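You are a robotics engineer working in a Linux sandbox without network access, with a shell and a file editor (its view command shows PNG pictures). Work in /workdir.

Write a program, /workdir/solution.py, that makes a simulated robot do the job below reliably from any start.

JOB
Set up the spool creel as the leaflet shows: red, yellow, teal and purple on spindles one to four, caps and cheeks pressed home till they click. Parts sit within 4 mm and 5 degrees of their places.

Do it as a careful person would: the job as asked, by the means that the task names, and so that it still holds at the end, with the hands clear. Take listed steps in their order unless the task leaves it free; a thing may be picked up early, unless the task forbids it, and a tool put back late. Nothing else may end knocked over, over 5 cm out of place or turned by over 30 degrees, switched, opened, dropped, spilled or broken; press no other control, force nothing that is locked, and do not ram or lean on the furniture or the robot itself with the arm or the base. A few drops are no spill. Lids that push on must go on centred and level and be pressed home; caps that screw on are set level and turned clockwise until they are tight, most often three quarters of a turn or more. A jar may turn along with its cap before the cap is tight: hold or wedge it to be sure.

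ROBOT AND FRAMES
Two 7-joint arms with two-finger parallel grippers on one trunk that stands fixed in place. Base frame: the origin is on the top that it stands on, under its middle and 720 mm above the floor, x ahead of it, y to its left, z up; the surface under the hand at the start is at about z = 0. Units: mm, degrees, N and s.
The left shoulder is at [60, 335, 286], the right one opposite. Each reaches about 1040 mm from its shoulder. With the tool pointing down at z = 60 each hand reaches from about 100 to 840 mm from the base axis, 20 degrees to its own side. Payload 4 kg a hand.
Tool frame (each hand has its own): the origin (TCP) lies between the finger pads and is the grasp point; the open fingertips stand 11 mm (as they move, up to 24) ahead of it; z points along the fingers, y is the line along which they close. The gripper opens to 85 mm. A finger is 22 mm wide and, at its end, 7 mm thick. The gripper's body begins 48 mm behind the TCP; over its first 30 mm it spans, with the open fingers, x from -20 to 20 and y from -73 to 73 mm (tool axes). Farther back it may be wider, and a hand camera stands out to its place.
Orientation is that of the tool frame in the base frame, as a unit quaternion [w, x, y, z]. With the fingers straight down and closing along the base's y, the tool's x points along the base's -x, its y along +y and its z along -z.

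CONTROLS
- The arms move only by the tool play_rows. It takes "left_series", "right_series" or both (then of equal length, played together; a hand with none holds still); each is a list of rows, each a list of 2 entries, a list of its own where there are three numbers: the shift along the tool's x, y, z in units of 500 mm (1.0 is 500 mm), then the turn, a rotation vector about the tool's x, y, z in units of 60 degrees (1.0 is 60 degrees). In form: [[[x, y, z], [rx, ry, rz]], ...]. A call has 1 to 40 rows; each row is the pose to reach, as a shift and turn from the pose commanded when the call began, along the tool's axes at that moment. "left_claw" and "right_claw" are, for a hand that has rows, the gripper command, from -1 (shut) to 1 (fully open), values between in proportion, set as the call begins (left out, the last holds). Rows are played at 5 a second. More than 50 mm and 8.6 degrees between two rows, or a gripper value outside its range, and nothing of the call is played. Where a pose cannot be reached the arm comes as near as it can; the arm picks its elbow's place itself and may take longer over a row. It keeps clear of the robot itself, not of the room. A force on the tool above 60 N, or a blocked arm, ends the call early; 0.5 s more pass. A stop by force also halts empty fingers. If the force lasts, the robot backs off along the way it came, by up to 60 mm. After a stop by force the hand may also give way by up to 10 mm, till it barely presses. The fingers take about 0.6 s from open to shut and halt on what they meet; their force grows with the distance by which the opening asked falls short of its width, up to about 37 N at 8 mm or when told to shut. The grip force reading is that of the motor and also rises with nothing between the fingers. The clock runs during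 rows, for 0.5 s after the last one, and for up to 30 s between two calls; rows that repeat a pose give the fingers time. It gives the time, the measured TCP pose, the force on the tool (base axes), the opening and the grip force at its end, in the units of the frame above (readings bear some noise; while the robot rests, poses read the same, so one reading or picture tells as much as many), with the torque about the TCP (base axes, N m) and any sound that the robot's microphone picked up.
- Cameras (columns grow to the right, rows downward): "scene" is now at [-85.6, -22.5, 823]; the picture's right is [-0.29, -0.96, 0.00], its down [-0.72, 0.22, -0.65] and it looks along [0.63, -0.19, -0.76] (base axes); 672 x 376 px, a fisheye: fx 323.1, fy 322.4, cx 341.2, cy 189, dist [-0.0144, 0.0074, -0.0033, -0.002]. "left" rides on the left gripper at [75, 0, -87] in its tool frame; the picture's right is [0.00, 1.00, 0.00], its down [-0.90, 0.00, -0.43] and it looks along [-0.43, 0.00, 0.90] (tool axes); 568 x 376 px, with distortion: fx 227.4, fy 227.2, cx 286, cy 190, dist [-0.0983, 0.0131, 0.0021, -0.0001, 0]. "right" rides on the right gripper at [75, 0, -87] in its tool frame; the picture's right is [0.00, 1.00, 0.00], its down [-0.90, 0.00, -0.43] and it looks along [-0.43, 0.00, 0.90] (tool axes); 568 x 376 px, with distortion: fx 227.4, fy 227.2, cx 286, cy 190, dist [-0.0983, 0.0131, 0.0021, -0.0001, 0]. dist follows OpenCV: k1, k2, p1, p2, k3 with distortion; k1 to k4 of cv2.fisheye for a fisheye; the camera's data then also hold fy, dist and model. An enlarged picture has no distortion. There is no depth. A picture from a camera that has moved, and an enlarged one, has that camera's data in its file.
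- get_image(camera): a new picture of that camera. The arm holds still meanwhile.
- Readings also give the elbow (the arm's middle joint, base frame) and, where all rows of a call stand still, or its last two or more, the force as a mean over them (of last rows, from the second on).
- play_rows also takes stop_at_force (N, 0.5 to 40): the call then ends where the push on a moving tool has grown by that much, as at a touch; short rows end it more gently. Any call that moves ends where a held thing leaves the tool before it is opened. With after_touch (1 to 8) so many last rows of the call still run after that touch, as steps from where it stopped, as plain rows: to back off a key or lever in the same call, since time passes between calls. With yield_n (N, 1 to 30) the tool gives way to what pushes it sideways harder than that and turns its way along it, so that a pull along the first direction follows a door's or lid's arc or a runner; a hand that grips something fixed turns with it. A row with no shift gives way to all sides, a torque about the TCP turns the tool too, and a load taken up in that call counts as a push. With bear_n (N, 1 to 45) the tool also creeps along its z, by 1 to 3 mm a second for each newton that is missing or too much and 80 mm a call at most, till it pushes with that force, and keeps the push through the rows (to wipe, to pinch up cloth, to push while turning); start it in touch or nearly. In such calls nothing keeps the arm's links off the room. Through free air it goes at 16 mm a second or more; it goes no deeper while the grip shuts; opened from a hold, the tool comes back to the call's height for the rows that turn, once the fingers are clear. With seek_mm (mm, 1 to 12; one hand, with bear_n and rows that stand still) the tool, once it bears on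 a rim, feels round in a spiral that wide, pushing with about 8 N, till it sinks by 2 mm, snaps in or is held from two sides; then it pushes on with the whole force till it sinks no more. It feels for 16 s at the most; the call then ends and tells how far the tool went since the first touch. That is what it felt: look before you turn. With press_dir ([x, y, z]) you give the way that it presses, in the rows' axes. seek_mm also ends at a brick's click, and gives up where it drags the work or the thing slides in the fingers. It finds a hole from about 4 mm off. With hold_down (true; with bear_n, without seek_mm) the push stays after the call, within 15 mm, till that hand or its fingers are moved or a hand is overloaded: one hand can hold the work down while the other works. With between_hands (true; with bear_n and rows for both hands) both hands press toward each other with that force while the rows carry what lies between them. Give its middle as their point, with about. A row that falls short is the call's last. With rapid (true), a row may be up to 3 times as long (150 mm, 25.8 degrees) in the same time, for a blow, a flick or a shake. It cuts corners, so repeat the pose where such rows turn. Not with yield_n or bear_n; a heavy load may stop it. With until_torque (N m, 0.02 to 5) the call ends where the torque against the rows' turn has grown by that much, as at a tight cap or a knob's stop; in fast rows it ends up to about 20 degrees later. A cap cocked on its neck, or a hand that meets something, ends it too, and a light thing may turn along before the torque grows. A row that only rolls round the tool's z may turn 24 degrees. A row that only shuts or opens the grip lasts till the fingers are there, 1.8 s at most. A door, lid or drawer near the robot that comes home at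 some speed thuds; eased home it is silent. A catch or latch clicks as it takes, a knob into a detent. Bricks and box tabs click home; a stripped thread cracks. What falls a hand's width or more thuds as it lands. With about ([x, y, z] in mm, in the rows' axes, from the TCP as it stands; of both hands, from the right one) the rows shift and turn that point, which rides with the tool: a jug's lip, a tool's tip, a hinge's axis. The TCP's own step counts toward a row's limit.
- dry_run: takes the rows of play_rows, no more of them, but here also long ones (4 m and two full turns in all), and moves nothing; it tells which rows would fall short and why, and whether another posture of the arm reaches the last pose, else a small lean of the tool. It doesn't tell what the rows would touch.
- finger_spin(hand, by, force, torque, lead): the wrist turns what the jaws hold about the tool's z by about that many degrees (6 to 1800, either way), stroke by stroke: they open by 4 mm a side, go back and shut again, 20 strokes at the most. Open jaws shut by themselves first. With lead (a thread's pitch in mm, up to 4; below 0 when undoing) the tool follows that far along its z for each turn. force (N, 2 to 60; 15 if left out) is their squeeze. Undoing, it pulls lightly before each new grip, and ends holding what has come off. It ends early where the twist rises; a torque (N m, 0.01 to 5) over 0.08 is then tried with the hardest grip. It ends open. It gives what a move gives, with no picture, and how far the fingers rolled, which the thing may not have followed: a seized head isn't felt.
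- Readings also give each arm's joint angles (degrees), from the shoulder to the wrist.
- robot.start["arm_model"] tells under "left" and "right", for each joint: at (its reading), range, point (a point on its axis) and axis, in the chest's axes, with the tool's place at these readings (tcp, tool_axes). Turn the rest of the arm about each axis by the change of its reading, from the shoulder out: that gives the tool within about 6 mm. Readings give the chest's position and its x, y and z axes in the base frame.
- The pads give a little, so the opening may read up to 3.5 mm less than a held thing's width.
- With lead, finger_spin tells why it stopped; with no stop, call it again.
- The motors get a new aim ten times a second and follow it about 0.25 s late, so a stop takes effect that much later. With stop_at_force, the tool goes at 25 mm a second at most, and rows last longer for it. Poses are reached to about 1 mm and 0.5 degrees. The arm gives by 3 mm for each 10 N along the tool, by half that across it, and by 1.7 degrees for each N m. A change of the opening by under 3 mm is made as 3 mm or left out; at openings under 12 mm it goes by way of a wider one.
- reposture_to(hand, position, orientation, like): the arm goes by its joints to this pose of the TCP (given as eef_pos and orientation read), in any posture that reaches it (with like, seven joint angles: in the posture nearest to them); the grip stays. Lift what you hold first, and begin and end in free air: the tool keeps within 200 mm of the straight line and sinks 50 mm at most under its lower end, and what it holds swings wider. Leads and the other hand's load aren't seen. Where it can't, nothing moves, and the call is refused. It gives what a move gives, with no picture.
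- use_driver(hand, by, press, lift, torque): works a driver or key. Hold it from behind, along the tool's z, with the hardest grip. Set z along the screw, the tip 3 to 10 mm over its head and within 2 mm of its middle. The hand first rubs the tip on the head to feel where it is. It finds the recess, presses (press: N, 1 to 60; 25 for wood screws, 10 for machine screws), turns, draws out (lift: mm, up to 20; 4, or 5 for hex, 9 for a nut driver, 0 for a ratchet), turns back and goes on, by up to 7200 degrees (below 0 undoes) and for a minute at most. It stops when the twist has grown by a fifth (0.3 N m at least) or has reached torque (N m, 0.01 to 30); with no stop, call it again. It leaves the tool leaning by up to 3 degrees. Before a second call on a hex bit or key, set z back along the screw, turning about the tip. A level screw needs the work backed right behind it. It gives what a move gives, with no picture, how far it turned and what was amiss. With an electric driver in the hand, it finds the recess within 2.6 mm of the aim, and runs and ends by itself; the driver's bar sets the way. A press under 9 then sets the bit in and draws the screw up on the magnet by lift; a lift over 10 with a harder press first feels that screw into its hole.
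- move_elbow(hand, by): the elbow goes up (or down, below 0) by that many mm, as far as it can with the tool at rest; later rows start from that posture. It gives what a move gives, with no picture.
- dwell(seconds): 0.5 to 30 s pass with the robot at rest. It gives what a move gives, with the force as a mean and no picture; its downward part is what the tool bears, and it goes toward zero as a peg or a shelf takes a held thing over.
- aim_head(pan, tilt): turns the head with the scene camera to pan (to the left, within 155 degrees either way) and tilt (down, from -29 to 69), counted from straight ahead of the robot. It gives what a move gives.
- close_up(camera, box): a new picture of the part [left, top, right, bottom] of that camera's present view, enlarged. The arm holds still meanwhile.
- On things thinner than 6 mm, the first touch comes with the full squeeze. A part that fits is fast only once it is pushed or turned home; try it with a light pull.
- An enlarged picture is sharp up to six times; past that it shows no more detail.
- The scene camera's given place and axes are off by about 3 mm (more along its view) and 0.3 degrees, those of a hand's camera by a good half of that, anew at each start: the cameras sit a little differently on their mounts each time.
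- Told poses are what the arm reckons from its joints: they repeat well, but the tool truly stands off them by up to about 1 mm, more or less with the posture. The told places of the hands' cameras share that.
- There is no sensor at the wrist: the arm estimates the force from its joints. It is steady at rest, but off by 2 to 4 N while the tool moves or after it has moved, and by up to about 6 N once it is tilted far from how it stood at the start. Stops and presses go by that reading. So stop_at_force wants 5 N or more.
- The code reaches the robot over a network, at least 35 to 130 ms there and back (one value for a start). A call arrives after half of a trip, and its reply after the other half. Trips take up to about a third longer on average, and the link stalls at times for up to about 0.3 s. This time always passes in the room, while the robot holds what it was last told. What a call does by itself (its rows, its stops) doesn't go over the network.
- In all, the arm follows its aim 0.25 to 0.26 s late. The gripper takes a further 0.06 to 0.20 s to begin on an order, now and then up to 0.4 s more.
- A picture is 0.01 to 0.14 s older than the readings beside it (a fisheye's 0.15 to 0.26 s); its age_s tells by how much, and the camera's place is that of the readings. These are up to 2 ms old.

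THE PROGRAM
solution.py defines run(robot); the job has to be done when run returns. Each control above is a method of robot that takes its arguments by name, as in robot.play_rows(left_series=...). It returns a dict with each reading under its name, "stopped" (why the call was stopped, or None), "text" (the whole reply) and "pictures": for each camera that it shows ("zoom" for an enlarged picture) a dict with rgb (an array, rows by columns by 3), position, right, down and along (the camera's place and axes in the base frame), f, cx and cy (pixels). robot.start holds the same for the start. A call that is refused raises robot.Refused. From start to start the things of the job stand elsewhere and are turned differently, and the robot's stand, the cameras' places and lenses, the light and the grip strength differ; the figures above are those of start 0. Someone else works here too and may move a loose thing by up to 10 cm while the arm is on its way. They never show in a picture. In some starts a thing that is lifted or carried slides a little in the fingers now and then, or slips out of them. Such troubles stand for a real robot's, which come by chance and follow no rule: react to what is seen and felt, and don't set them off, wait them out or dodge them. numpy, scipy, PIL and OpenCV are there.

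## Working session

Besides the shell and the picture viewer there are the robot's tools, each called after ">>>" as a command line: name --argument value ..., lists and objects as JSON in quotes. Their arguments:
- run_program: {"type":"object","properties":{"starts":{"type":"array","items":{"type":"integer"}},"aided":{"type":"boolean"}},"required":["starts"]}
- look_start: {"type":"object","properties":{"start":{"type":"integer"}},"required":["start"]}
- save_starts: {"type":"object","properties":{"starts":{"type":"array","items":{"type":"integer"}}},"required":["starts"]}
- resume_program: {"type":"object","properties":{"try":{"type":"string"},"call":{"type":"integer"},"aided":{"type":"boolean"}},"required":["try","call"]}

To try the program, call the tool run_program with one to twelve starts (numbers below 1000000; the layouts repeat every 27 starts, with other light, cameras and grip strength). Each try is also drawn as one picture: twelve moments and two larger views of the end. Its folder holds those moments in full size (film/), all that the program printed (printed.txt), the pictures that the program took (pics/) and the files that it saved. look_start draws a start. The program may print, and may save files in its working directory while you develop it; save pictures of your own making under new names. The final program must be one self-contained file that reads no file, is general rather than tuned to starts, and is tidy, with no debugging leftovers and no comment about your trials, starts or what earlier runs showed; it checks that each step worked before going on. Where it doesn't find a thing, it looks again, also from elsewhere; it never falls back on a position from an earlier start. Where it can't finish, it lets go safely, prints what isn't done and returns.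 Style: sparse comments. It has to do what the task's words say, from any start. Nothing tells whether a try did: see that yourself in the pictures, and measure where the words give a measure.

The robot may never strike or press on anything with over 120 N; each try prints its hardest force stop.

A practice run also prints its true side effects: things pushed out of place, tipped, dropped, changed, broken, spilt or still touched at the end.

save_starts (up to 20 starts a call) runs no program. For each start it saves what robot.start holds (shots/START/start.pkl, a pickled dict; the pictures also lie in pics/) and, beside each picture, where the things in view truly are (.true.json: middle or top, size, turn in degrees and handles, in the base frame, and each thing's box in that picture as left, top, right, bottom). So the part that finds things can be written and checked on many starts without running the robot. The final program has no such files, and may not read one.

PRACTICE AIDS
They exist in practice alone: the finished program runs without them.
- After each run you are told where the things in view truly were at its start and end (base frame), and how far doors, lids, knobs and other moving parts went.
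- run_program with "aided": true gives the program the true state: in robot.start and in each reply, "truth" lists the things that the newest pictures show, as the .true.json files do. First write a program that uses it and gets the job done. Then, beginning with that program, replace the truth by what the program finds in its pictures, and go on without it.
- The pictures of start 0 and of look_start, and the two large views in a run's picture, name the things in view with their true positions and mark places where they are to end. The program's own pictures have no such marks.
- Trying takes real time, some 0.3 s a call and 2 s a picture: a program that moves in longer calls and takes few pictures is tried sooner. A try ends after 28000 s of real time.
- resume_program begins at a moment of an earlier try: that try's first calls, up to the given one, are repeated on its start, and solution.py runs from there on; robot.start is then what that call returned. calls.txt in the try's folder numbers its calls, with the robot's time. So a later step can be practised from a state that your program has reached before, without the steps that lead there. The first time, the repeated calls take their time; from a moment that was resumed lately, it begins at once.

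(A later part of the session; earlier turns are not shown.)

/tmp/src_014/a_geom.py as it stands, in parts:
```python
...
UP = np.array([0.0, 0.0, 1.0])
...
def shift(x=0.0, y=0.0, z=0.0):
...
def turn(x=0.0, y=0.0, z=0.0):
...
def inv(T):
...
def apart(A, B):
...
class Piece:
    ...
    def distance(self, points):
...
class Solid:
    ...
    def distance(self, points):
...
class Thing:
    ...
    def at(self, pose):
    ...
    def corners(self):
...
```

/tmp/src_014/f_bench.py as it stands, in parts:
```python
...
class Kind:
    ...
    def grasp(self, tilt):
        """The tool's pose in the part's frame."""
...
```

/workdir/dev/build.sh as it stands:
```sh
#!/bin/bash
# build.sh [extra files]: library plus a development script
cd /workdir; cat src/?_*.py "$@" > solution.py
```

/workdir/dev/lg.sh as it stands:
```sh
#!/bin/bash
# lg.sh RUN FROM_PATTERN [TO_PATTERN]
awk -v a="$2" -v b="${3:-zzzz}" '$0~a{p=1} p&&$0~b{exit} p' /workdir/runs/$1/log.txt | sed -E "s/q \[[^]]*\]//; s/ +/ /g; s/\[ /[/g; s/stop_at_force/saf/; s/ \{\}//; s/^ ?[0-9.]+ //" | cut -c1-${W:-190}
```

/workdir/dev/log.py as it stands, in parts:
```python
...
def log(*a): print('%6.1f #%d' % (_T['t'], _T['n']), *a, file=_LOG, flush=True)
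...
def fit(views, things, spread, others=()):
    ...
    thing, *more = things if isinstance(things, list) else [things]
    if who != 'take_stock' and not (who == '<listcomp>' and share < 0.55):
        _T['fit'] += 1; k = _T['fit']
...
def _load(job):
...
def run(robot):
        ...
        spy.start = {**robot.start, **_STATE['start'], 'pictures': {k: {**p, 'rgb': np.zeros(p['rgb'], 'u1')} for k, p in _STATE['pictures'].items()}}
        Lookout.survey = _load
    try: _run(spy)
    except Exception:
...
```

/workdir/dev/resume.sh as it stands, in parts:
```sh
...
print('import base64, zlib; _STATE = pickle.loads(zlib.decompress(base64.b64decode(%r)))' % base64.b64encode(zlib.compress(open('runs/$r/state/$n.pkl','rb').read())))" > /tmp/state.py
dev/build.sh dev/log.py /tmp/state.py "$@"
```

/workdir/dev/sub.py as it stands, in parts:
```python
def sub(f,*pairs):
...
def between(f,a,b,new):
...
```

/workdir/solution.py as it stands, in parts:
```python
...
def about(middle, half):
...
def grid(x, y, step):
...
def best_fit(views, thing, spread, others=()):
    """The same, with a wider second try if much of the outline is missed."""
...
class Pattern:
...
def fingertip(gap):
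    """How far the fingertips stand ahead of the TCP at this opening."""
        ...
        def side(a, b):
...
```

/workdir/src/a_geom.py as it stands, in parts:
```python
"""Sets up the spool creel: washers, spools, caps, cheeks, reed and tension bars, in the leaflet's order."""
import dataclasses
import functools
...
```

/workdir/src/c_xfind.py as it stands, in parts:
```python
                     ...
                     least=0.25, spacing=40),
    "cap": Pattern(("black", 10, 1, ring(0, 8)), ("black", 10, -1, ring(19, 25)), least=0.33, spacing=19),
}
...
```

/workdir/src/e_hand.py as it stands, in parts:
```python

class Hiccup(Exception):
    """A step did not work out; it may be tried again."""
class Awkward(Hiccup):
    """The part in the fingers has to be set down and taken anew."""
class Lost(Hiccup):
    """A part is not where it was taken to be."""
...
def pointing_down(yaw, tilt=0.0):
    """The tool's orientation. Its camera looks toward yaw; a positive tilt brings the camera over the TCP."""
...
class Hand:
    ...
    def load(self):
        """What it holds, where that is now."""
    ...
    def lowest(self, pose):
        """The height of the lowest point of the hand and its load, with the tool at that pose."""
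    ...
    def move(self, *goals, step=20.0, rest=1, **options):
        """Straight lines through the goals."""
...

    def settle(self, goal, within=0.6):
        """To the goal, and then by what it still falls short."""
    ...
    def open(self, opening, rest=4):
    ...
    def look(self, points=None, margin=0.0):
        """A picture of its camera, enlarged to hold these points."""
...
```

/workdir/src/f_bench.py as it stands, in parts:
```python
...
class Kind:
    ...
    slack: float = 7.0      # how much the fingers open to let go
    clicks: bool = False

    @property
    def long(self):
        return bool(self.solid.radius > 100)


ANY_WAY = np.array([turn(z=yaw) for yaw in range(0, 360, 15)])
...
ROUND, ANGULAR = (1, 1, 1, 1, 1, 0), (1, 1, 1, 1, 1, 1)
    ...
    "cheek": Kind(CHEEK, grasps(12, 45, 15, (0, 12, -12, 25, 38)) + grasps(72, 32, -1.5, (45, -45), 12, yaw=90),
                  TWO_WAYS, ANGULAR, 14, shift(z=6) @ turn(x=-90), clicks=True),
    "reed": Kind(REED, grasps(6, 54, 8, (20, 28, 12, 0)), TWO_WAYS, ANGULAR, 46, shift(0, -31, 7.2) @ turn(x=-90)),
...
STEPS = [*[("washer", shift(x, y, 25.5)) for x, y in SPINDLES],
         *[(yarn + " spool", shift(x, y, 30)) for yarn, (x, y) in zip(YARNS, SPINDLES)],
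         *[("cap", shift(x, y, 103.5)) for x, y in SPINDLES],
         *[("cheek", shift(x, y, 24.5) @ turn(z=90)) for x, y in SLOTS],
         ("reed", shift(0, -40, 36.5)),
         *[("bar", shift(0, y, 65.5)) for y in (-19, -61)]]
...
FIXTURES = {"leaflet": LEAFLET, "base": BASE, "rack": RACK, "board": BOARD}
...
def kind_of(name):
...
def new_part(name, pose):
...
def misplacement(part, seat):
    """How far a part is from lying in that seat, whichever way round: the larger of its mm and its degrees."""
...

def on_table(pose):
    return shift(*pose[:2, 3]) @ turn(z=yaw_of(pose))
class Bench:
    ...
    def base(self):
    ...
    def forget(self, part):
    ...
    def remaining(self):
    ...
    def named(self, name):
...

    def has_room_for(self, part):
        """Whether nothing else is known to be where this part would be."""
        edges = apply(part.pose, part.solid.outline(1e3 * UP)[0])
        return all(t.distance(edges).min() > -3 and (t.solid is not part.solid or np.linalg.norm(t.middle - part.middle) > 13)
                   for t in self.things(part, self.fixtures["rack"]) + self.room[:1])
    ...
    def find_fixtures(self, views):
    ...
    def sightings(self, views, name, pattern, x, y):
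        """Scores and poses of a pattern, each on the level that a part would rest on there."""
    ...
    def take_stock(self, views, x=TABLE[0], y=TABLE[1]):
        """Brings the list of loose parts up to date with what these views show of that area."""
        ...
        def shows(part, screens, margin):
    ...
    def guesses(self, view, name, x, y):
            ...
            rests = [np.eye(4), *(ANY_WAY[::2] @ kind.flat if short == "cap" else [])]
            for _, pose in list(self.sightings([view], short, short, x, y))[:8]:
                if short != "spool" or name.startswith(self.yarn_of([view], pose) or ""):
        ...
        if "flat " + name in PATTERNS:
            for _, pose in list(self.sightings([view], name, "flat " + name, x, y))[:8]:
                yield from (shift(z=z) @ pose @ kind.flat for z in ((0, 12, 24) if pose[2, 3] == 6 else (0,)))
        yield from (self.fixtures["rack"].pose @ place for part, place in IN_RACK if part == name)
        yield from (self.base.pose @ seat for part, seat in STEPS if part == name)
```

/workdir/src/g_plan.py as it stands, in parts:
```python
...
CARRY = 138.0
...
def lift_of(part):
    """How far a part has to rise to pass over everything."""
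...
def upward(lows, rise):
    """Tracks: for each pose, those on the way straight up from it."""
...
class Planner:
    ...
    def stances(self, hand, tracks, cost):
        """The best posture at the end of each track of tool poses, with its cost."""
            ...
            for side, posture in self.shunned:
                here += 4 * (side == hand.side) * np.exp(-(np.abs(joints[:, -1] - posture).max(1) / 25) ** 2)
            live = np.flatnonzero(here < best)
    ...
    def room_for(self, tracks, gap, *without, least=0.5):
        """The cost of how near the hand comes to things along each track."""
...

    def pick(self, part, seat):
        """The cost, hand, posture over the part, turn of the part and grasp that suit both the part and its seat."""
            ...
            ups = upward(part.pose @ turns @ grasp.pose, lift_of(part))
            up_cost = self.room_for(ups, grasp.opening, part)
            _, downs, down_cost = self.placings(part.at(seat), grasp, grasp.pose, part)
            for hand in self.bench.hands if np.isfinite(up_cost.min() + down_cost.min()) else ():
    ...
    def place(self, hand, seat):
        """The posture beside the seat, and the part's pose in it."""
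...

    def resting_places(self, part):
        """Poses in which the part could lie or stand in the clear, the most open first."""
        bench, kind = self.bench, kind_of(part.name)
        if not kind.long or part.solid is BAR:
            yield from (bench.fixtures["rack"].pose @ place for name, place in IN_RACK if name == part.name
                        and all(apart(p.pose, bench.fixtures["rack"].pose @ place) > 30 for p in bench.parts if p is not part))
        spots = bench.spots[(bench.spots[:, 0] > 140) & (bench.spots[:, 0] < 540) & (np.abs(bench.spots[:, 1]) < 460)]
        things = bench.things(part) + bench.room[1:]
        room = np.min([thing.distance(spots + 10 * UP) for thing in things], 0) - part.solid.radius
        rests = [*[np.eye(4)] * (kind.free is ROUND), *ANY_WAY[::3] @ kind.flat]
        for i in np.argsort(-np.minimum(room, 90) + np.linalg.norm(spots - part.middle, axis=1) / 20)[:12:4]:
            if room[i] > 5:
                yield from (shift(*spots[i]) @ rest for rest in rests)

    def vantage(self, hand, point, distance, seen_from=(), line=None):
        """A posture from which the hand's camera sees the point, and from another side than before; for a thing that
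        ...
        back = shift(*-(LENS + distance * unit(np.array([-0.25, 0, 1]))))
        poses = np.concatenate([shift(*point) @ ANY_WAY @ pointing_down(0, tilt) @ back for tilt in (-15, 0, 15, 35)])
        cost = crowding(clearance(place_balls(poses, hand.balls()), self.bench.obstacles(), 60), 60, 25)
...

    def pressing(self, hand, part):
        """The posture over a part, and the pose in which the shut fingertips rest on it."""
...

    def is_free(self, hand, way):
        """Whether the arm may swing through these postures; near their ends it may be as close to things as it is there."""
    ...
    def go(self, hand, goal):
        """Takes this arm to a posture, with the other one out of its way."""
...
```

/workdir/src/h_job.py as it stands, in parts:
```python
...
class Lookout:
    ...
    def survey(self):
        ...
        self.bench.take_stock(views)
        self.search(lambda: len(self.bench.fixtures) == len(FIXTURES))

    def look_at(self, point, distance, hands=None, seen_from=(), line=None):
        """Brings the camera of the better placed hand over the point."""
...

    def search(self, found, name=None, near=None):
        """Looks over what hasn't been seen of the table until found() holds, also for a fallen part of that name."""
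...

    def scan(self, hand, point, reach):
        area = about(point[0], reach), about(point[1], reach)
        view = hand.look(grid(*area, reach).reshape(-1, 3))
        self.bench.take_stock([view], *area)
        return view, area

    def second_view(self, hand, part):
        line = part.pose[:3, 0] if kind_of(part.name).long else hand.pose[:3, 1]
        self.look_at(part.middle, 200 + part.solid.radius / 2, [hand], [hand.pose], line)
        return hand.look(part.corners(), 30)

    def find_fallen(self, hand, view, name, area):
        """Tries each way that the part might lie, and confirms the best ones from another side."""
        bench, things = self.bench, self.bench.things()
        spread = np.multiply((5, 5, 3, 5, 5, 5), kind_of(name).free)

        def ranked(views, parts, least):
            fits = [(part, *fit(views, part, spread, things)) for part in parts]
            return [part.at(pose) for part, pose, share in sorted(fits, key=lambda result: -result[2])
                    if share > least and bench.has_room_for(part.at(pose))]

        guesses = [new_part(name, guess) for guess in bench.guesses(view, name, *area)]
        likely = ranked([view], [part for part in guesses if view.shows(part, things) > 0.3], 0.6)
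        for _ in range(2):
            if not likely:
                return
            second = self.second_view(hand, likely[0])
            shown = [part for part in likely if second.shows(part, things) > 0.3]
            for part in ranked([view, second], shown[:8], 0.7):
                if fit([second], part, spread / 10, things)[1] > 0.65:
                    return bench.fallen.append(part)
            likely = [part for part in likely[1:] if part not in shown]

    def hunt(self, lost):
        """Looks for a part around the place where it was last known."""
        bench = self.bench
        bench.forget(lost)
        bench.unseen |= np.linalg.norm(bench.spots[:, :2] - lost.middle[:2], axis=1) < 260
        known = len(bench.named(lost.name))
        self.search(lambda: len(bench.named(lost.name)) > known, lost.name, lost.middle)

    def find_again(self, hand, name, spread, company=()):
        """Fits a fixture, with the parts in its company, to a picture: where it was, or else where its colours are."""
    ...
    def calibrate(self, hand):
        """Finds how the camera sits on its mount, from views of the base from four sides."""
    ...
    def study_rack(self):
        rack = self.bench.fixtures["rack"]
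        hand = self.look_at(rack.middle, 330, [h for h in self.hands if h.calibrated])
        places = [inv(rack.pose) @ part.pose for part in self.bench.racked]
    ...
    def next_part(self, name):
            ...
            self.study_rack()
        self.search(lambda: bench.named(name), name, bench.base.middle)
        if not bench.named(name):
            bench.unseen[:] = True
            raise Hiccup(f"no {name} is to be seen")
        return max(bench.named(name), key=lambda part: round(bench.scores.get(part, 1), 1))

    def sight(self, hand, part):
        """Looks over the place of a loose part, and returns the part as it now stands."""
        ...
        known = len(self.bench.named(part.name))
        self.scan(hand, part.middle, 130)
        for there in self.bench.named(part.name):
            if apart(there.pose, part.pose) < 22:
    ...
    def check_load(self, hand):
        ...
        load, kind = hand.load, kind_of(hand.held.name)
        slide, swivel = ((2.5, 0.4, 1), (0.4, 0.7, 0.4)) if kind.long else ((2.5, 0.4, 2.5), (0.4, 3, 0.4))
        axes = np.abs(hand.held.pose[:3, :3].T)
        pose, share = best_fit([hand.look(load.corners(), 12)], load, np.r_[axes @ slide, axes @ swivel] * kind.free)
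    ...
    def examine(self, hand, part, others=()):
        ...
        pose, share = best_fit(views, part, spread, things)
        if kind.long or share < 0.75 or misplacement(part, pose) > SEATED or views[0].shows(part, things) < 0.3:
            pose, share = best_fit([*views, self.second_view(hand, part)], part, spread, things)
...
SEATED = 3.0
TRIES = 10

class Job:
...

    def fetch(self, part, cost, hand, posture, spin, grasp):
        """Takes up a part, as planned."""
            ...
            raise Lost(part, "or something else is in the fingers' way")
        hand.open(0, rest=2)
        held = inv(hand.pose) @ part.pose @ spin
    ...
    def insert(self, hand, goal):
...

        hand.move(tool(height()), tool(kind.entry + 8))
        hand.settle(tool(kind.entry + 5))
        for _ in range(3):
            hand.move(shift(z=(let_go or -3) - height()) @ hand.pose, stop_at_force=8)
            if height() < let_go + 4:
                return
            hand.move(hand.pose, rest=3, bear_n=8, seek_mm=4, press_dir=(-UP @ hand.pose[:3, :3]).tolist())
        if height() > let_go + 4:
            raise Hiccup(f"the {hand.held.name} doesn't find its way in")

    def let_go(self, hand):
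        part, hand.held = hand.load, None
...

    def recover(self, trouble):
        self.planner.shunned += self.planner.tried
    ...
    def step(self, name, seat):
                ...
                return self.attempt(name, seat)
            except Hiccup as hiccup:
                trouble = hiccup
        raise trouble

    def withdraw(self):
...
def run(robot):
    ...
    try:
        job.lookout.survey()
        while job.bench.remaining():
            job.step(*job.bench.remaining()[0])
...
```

```bash
cd /workdir && cat > /tmp/ed.py <<'EOF'
from sub import *
sub('src/c_xfind.py','least=0.33, spacing=19','least=0.5, spacing=19')
sub('src/e_hand.py','''    def settle(self''','''    def approach(self, *goals, **options):
        """The same, gently, where nothing should be met."""
        met = self.move(*goals, stop_at_force=10, **options)["stopped"]
        if met or apart(self.pose, goals[-1]) > 3.5:
            raise Hiccup("the hand met something" if met else "the arm falls short")

    def settle(self''')
sub('src/f_bench.py','''def on_table(pose):''','''def leeway(part, across, up, tilt, yaw):
    """A spread for fitting, in the part's own axes, from one in the table's."""
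    shares = part.pose[:3, :3].T ** 2
    spread = np.sqrt(np.r_[shares @ np.square([across, across, up]), shares @ np.square([tilt, tilt, yaw])])
    return spread * kind_of(part.name).free


def on_table(pose):''',
'def has_room_for(self, part):','def has_room_for(self, part, overlap):','t.distance(edges).min() > -3 and','t.distance(edges).min() > -overlap and',
'''list(self.sightings([view], short, short, x, y))[:8]''','''list(self.sightings([view], short, short, x, y))[:5]''',
'''list(self.sightings([view], name, "flat " + name, x, y))[:8]''','''list(self.sightings([view], name, "flat " + name, x, y))[:6]''',
'''        yield from (self.base.pose @ seat for part, seat in STEPS if part == name)''',
'''        cocked = [shift(z=10) @ turn(y=s * 690 / kind.solid.high[0]) for s in (-1, 1) if kind.free is not ROUND]
        yield from (self.base.pose @ seat @ T for part, seat in self.remaining() if part == name for T in [np.eye(4), *cocked])''',
'''    clicks: bool = False
''','''    clicks: bool = False
    seeks: bool = True      # it may be rubbed on the rim to find the way in
''','shift(z=6) @ turn(x=-90), clicks=True)','shift(z=6) @ turn(x=-90), clicks=True, seeks=False)')
between('src/g_plan.py','    def resting_places','    def vantage','''    def resting_places(self, part):
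        """Poses in which the part could stand or lie in the clear, the handiest first."""
        bench, kind = self.bench, kind_of(part.name)
        spots = bench.spots[(bench.spots[:, 0] > 140) & (bench.spots[:, 0] < 540) & (np.abs(bench.spots[:, 1]) < 460)]
        room = np.min([thing.distance(spots + 10 * UP) for thing in bench.things(part) + bench.room[1:]], 0) - part.solid.radius
        worth = np.minimum(room, 70) - np.linalg.norm(spots - part.middle, axis=1) / 25 - np.abs(spots[:, 1]) / 15
        chosen = []
        for spot in spots[room > 5][np.argsort(-worth[room > 5])]:
            if len(chosen) < 5 and all(np.linalg.norm(spot - other) > 110 for other in chosen):
                chosen.append(spot)
        upright = shift(z=-part.solid.low[2]) @ ANY_WAY[:1 if kind.free is ROUND else 12:3]
        return [shift(*spot) @ rest for rests in (upright, ANY_WAY[::3] @ kind.flat) for spot in chosen for rest in rests]

''')
between('src/g_plan.py','    def pressing','    def is_free','''    def pressing(self, part):
        """The hand, its posture over a part, and the pose in which its shut fingertips rest on the part."""
        top = part.pose @ shift(z=part.solid.high[2]) @ kind_of(part.name).turns
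        tools = np.concatenate([top @ pointing_down(yaw, tilt) @ shift(-11 * np.sign(tilt), 0, -fingertip(0))
                                for yaw, tilt in ((0, 0), (25, 0), (-25, 0), (0, 15), (0, -15))])
        tracks = upward(tools, CARRY - top[0, 2, 3])
        room, options = self.room_for(tracks, 0, *self.bench.fallen, least=-1.5) + 600 * (1 + tools[:, 2, 2]), []
        for hand in self.bench.hands:
            cost, postures = self.stances(hand, tracks, room)
            cost += np.abs(postures - hand.joints).max(1) / 40
            options.append((cost.min(), hand, postures[cost.argmin()], tools[cost.argmin()]))
        cost, *best = min(options, key=lambda option: option[0])
        if not np.isfinite(cost):
            raise Hiccup(f"the fingers can't get at the {part.name} to press it")
        return best

''')
sub('src/g_plan.py','for tilt in (-15, 0, 15, 35)]','for tilt in (-30, -15, 0, 15, 35)]','here += 4 * (side','here += 7 * (side')
between('src/h_job.py','    def search(self','    def scan','''    def search(self, found, near, name=None, fallen=False):
        """Looks over what hasn't been seen of the table until found() holds, also for a fallen part of that name."""
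        bench = self.bench
        while not found() and bench.unseen.any():
            spots = bench.spots[bench.unseen]
            crowd = np.linalg.norm(spots[:, None] - spots, axis=2) < 150
            chosen = crowd[(np.minimum(crowd.sum(1), 20) / (200 + np.linalg.norm(spots - near, axis=1))).argmax()]
            bench.unseen[np.flatnonzero(bench.unseen)[chosen]] = False
            point = spots[chosen].mean(0)
            try:
                hand = self.look_at(point, 400, None, [T for p, T in self.vantages if np.linalg.norm(p - point) < 120])
            except Hiccup:
                continue
            self.vantages.append((point, hand.pose))
            if len(bench.fixtures) < len(FIXTURES):
                bench.find_fixtures([hand.look()])
            view, area = self.scan(hand, point, 200)
            if not fallen:
                bench.take_stock([view], *area)
            if name and not found():
                self.find_fallen(hand, view, name, area)

''')
between('src/h_job.py','    def scan','    def find_again','''    def scan(self, hand, point, reach):
        area = about(point[0], reach), about(point[1], reach)
        return hand.look(grid(*area, reach).reshape(-1, 3)), area

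    def second_view(self, hand, part):
        line = hand.pose[:3, 1] if kind_of(part.name).free is ROUND else part.pose[:3, 0]
        self.look_at(part.middle, 200 + part.solid.radius / 2, [hand], [hand.pose], line)
        return hand.look(part.corners(), 30)

    def find_fallen(self, hand, view, name, area):
        """Tries each way that the part might lie, level or propped up, and confirms the best from another side."""
        bench, things = self.bench, self.bench.things()

        def ranked(views, trials, least, overlap):
            results = []
            for part, spread, bonus in trials:
                pose, share = fit(views, part, spread, things)
                if share > least and bench.has_room_for(part.at(pose), overlap):
                    results.append((share + bonus, (part.at(pose), spread, bonus)))
            return [trial for _, trial in sorted(results, key=lambda result: -result[0])]

        guesses = [new_part(name, guess) for guess in bench.guesses(view, name, *area)]
        trials = [(part, leeway(part, *spread), bonus) for part in guesses if view.shows(part, things) > 0.3
                  for spread, bonus in (((4, 4, 0.7, 0, 6), 0.08), ((5, 5, 4, 6, 6), 0))]
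        likely = ranked([view], trials, 0.6, 8)
        for _ in range(2):
            if likely:
                second = self.second_view(hand, likely[0][0])
                shown = [second.shows(trial[0], things) > 0.3 for trial in likely]
                for part, spread, _ in ranked([view, second], list(itertools.compress(likely, shown))[:8], 0.7, 3):
                    if fit([second], part, spread / 10, things)[1] > 0.65:
                        return bench.fallen.append(part)
                likely = [trial for trial, done in zip(likely[1:], shown[1:]) if not done]

    def hunt(self, lost):
        """Looks for a part around the place where it was last known."""
        bench = self.bench
        bench.forget(lost)
        known = len(bench.named(lost.name))
        for reach in (110, 260):
            hidden, bench.unseen = bench.unseen, np.linalg.norm(bench.spots - lost.middle * [1, 1, 0], axis=1) < reach
            self.search(lambda: len(bench.named(lost.name)) > known, lost.middle, lost.name, fallen=True)
            bench.unseen = hidden

''')
sub('src/h_job.py','''        self.search(lambda: len(self.bench.fixtures) == len(FIXTURES))
''','''
    def prepare(self):
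        """Whatever is still missing of the first survey and the cameras' calibration."""
        bench = self.bench
        if not bench.fixtures:
            self.survey()
        self.search(lambda: len(bench.fixtures) == len(FIXTURES), bench.spots.mean(0))
        if len(bench.fixtures) < len(FIXTURES):
            raise Hopeless("a part of the kit is not to be seen")
        for hand in self.hands:
            if not hand.calibrated:
                self.calibrate(hand)
''',
'330, [h for h in self.hands if h.calibrated])','330)',
'''        self.search(lambda: bench.named(name), name, bench.base.middle)
        if not bench.named(name):
            bench.unseen[:] = True
            raise Hiccup(f"no {name} is to be seen")
        return max(bench.named(name), key=lambda part: round(bench.scores.get(part, 1), 1))
''','''        for _ in range(3):
            self.search(lambda: bench.named(name), bench.base.middle, name)
            if bench.named(name):
                return max(bench.named(name), key=lambda part: round(bench.scores.get(part, 1), 1))
            bench.unseen[:] = True
        raise Hopeless(f"no {name} is to be seen")
''',
'''        self.scan(hand, part.middle, 130)
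''','''        view, area = self.scan(hand, part.middle, 130)
        self.bench.take_stock([view], *area)
''',
'''((2.5, 0.4, 1), (0.4, 0.7, 0.4)) if kind.long else ((2.5, 0.4, 2.5), (0.4, 3, 0.4))
        axes''','''(2.5, 0.4, 1 if kind.long else 2), (0.4, 1.2 if kind.free is ROUND else 0.5, 0.4)
        axes''','if kind.long or share < 0.75 or','if kind.long or share < 0.8 or',
'TRIES = 10','TRIES = 12')
between('src/h_job.py','    def fetch','        hand.open(0, rest=2)','''    def fetch(self, part, hand, posture, spin, grasp):
        """Takes up a part, as planned."""
        bench, kind = self.bench, kind_of(part.name)
        self.planner.go(hand, posture)
        hand.open(grasp.opening, rest=1)
        part, views = self.lookout.sight(hand, part), []
        level = np.abs(part.pose[2, :3]).max() > 0.9999
        spread = leeway(part, *((3, 0.8, 0, 2) if level else (2, 2, 2, 2)))
        if part in bench.racked:
            spread = np.multiply((3, 1.5, 0.7, 1.5, 0.2, 1), kind.free)
        for near in (False, True):
            views.append(hand.look(part.corners(), 15))
            pose, share = best_fit(views, part, spread, bench.things(part))
            if share < 0.65 and (near or views[0].shows(part, bench.things(part)) > 0.3):
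                raise Lost(part, "doesn't show clearly")
            part.pose = pose
            tool = part.pose @ spin @ grasp.pose
            if not np.isfinite(self.planner.room_for(upward(tool[None], lift_of(part)), grasp.opening, part)[0]):
                raise Hiccup(f"there is no room for the fingers at the {part.name}")
            height = 0 if near else part.corners()[:, 2].max() + 12 - hand.lowest(tool)
            hand.approach(shift(z=hand.pose[2, 3] - tool[2, 3]) @ tool, shift(z=height) @ tool, rest=2)
''')
between('src/h_job.py','        hand.move(tool(height()), tool(kind.entry + 8))','    def let_go','''        hand.approach(tool(height()), tool(kind.entry + 6))
        hand.settle(tool(kind.entry + 4))
        hand.move(tool(let_go or -3), step=3.0, stop_at_force=8)
        for _ in range(2 * kind.seeks):
            if height() > let_go + 4:
                hand.move(hand.pose, rest=3, bear_n=8, seek_mm=4, press_dir=(-UP @ hand.pose[:3, :3]).tolist())
                hand.move(shift(z=min(0, (let_go or -3) - height())) @ hand.pose, step=3.0, stop_at_force=8)
        if height() > let_go + 4:
            raise Awkward(f"the {hand.held.name} doesn't find its way in")

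''')
between('src/h_job.py','    def let_go','    def recover','''    def let_go(self, hand, pose):
        """Leaves the load at that pose, and returns it."""
        part, hand.held = hand.held.at(pose), None
        self.bench.fallen.append(part)
        hand.open(hand.grasp.width + kind_of(part.name).slack, rest=3)
        self.rise(hand)
        return part

    def rise(self, hand):
        by = CARRY - hand.lowest(hand.pose)
        if by > 2:
            hand.move(shift(z=by) @ hand.pose)

    def press(self, part):
        """Presses a part from above with shut fingertips until it clicks. Returns the hand."""
        hand, posture, tool = self.planner.pressing(part)
        hand.open(0, rest=1)
        self.planner.go(hand, posture)
        hand.approach(shift(z=10) @ tool)
        hand.move(shift(z=-8) @ tool, step=4.0, stop_at_force=8)
        for force in (30, 45):
            if not self.clicked:
                hand.move(hand.pose, rest=7, bear_n=force, press_dir=(-UP @ tool[:3, :3]).tolist())
        hand.move(shift(z=15) @ hand.pose)
        hand.open(50, rest=1)
        self.rise(hand)
        return hand

    def set_aside(self, hand, rests):
        """Sets the load down on the first of these resting places that the arm can reach, or else right below."""
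        goal = None
        for rest in rests:
            with contextlib.suppress(Awkward):
                posture, goal = self.planner.place(hand, rest)
                self.planner.go(hand, posture)
                tool = goal @ inv(hand.held.pose)
                hand.approach(shift(z=hand.pose[2, 3] - tool[2, 3]) @ tool, shift(z=30) @ tool)
                break
        hand.move(shift(z=-5 - hand.lowest(hand.pose)) @ hand.pose, step=4.0, stop_at_force=7)
        self.let_go(hand, hand.load.pose if goal is None else goal)

    def take(self, part, seat):
        """Fetches a part in a grasp that suits its seat. If there is none, it lays the part where there is one."""
        cost, *plan = self.planner.pick(part, seat)
        if np.isfinite(cost):
            return self.fetch(part, *plan)
        for rest in self.planner.resting_places(part):
            cost, *plan = self.planner.pick(part, rest)
            if np.isfinite(cost) and np.isfinite(self.planner.pick(part.at(rest), seat, part)[0]):
                self.fetch(part, *plan)
                self.lookout.check_load(self.holder)
                self.set_aside(self.holder, [rest])
                raise Hiccup(f"the {part.name} had to be laid another way")
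        raise Lost(part, "lies where the fingers can't take it")

    def attempt(self, name, seat):
        bench, kind = self.bench, kind_of(name)

        def sits(part, pressed):
            return misplacement(part, bench.base.pose @ seat) < SEATED + 2 * (kind.clicks and not pressed)

        self.lookout.prepare()
        if not self.holder:
            part = self.lookout.next_part(name)
            if not sits(part, pressed=False):
                self.take(part, bench.base.pose @ seat)
        hand = self.holder
        if hand:
            self.insert(hand, self.aim(hand, seat))
            part = self.let_go(hand, bench.base.pose @ seat)
        self.lookout.examine(hand or self.lookout.look_at(part.middle, 250), part)
        if kind.clicks and not self.clicked and sits(part, pressed=False):
            self.lookout.examine(self.press(part.at(bench.base.pose @ seat)), part)
        if not sits(part, pressed=True):
            raise Hiccup(f"the {name} doesn't sit in its place")
        if kind.clicks and not self.clicked:
            raise Hiccup(f"the {name} doesn't click")
        bench.forget(part)
        bench.placed.append(part.at(seat))

''')
sub('src/h_job.py','''    def fetch(self''','''    @property
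    def clicked(self):
        return self.sounds[-1:] == ["snap"]

    def fetch(self''','''        raise trouble
''','''        raise Hopeless(str(trouble))
''','''        job.lookout.survey()
''','','''    except Hiccup as hiccup:
        print(f"Stopped: {hiccup}.")''','''    except Hopeless as reason:
        print(f"Stopped: {reason}.")''')
sub('src/e_hand.py','''class Hiccup(Exception):''','''class Hopeless(Exception):
    """The job can't be finished."""


class Hiccup(Exception):''')
sub('src/a_geom.py','import dataclasses','import contextlib\nimport dataclasses')
sub('src/g_plan.py','def pick(self, part, seat):','def pick(self, part, seat, *without):','self.room_for(ups, grasp.opening, part)','self.room_for(ups, grasp.opening, part, *without)',
'grasp, grasp.pose, part)','grasp, grasp.pose, part, *without)')
sub('dev/log.py',"        Lookout.survey = _load\n","        _init = Job.__init__\n        def _init2(job, r): _init(job, r); _load(job)\n        Job.__init__ = _init2\n",
"who == '<listcomp>' and share < 0.55","who == 'ranked' and (share < 0.72 or len(views) == 1 and share < 0.8)")
EOF
dev/py /tmp/ed.py && dev/resume.sh 019_start5 463 && python3 -c "import solution"; rm -f log.txt; grep -n "FLAT\|scan(" solution.py
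```

```text
1262:            view, area = self.scan(hand, point, 200)
1268:    def scan(self, hand, point, reach):
1383:        view, area = self.scan(hand, part.middle, 130)
```

>>> resume_program --try "019_start5" --call 463 --aided true

```text
start 5: the program ran to its end; ended at 1116 s after 132 calls; force stops 0; side effects: none; picture: runs/020_start5/film.png
truly, at the start (base frame, mm): creel base middle [203.0, -133.0, 58.0], turned -96.0 degrees; felt brake washer middle [244.0, 212.0, 19.0], turned -90.0 degrees; red yarn spool middle [287.0, 355.0, 35.0], turned -1.0 degrees; felt brake washer middle [298.0, 212.0, 19.0], turned -90.0 degrees; yellow yarn spool middle [98.0, 95.0, 35.0], turned -149.0 degrees; felt brake washer middle [352.0, 212.0, 19.0], turned -90.0 degrees; teal yarn spool middle [364.0, -87.0, 35.0], turned 108.0 degrees; felt brake washer middle [406.0, 212.0, 19.0], turned -90.0 degrees; purple yarn spool middle [112.0, 243.0, 35.0], turned -17.0 degrees; tension bar middle [255.0, -467.0, 21.0], turned -86.0 degrees; tension bar middle [259.0, -522.0, 21.0], turned -86.0 degrees; reed middle [263.0, -577.0, 47.0], turned 4.0 degrees; stop cap middle [179.0, 70.0, 10.0], turned -178.0 degrees; stop cap middle [294.0, 137.0, 10.0], turned -119.0 degrees; stop cap middle [306.0, 66.0, 10.0], turned -25.0 degrees; stop cap middle [157.0, 161.0, 10.0], turned 82.0 degrees
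truly, at the end (base frame, mm): creel base middle [203.0, -133.0, 58.0], turned -96.0 degrees; felt brake washer middle [260.0, -33.0, 28.0], turned -63.0 degrees; red yarn spool middle [261.0, -34.0, 65.0], turned -124.0 degrees; felt brake washer middle [253.0, -104.0, 28.0], turned -78.0 degrees; yellow yarn spool middle [253.0, -103.0, 65.0], turned -141.0 degrees; felt brake washer middle [246.0, -173.0, 28.0], turned 65.0 degrees; teal yarn spool middle [246.0, -174.0, 65.0], turned 102.0 degrees; felt brake washer middle [239.0, -242.0, 28.0], turned -21.0 degrees; purple yarn spool middle [238.0, -242.0, 65.0], turned 97.0 degrees; tension bar middle [184.0, -131.0, 66.0], turned -6.0 degrees; tension bar middle [142.0, -128.0, 66.0], turned -6.0 degrees; reed middle [163.0, -131.0, 68.0], turned 84.0 degrees; stop cap middle [239.0, -243.0, 113.0], turned -153.0 degrees; stop cap middle [245.0, -173.0, 114.0], turned -110.0 degrees; stop cap middle [253.0, -103.0, 113.0], turned -33.0 degrees; stop cap middle [260.0, -34.0, 113.0], turned 61.0 degrees
The creel is set up.
sim 1116 s, 595 calls, cpu 9
```

```bash
cd /workdir && W=150 dev/lg.sh 020_start5 "STEP" | grep -E "!!|pick [0-9.]+s \(|insert [0-9]|examine [0-9]|STEP|heard|set_aside|check_load|seek" | sed 's/np.float64//' | head -40; dev/build.sh dev/log.py
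```

```text
#463 STEP cheek 
#463 pick 0.1s ((4.6), 'right', [-12.0, 8.0, -0.0, 120.0, 4.0, 63.0, 14.0], 'spin', 180, 'tilt', 12, 'w', 12)
#463 pick 0.1s ((6.2), 'right', [27.0, 11.0, 45.0, 120.0, -4.0, 63.0, -155.0], 'spin', 0, 'tilt', 12, 'w', 12)
#463 pick 0.1s ((5.1), 'right', [-12.0, 8.0, -0.0, 120.0, 4.0, 63.0, 14.0], 'spin', 180, 'tilt', 12, 'w', 12)
#463 pick 0.1s ((4.7), 'right', [-12.0, 8.0, -0.0, 120.0, 4.0, 63.0, 14.0], 'spin', 180, 'tilt', 12, 'w', 12)
#463 pick 0.1s ((4.9), 'right', [-12.0, 8.0, -0.0, 120.0, 4.0, 63.0, 14.0], 'spin', 180, 'tilt', 12, 'w', 12)
#463 pick 0.1s ((2.2), 'left', [24.0, 25.0, -15.0, 97.0, -1.0, 69.0, 143.0], 'spin', 0, 'tilt', 12, 'w', 12)
#473 fit 3 check_load* cheek share 0.88 moved [0.18 -0.35 1.17 0.39 -0.48 0.38] at [293.98 -393.39 152.55] -175.4 err 
#476 play r set_aside 10 {'saf': 7} [361.8 78.6 66.4] F [-1.5 -0.2 1.7] gap 12.0 35.6 STOP
#478 !! take Hiccup the cheek had to be laid another way
#478 pick 0.1s ((2.2), 'left', [24.0, 25.0, -15.0, 97.0, -1.0, 69.0, 143.0], 'spin', 180, 'tilt', 12, 'w', 12)
#493 fit 6 check_load* cheek share 0.88 moved [-0.06 0.39 1.34 -0.38 -0.34 0.17] at [191.78 -210.49 152.39] -5.9 err 
#498 play l insert 8 {'saf': 8} [154.6 -229.2 77.8] F [1. 1.4 5.9] gap 12.0 36.1 
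#498 insert 0.0s height 1.2
#501 examine 0.1s off 0.4 cheek
#506 play l press 8 {'bear_n': 30} [152.4 -228.9 106.1] F [-1.2 11.2 30.3] gap 0.0 26.5 {'heard': 'snap'} 
#510 examine 0.1s off 1.6 cheek
#510 STEP reed 
#510 pick 0.1s ((7.2), 'right', [-26.0, 20.0, 15.0, 106.0, 10.0, 69.0, -139.0], 'spin', 0, 'tilt', 20, 'w', 6)
#526 fit 13 check_load* reed share 0.99 moved [0.66 -0.03 -0.3 -0.41 0.33 -0.24] at [137.75 -130.36 135.94] 83.9 err [-0.48 0.84 -1.27]
#532 play r insert 19 {'saf': 8} [162.8 -125.9 106.5] F [0.2 0.3 1.4] gap 6.0 34.2 STOP
#532 insert 0.0s height 0.1
#537 examine 0.3s off 0.5 reed
#537 STEP bar 
#537 pick 0.4s ((34.8), 'left', [74.0, 60.0, 0.0, 41.0, -7.0, 52.0, 104.0], 'spin', 0, 'tilt', 0, 'w', 9.5)
#554 fit 19 check_load* bar share 0.95 moved [0.91 0.23 -0.1 0. 0.05 -0.14] at [158.29 -143.34 145.97] 84.3 err [-0.71 1.66 -0.03]
#560 play l insert 9 {'saf': 8} [183.7 -130.6 86.5] F [2.1 -1.2 -1.8] gap 10.0 35.9 
#560 insert 0.0s height 2.5
#565 examine 0.6s off 1.5 bar
#565 STEP bar 
#565 pick 0.3s ((27.4), 'right', [-35.0, 15.0, -0.0, 121.0, 9.0, 54.0, -147.0], 'spin', 0, 'tilt', 12, 'w', 9.5)
#582 fit 27 check_load* bar share 0.98 moved [0.74 -0.87 0.2 0. 0.3 -0.37] at [117.45 -141. 147.45] 83.9 err [1.45 -0. -0.55]
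#587 play r insert 9 {'saf': 8} [138.1 -124.1 84.7] F [-2. -0.2 -3.1] gap 10.0 35.7 
#587 insert 0.0s height 2.8
#593 examine 0.3s off 2.1 bar
```

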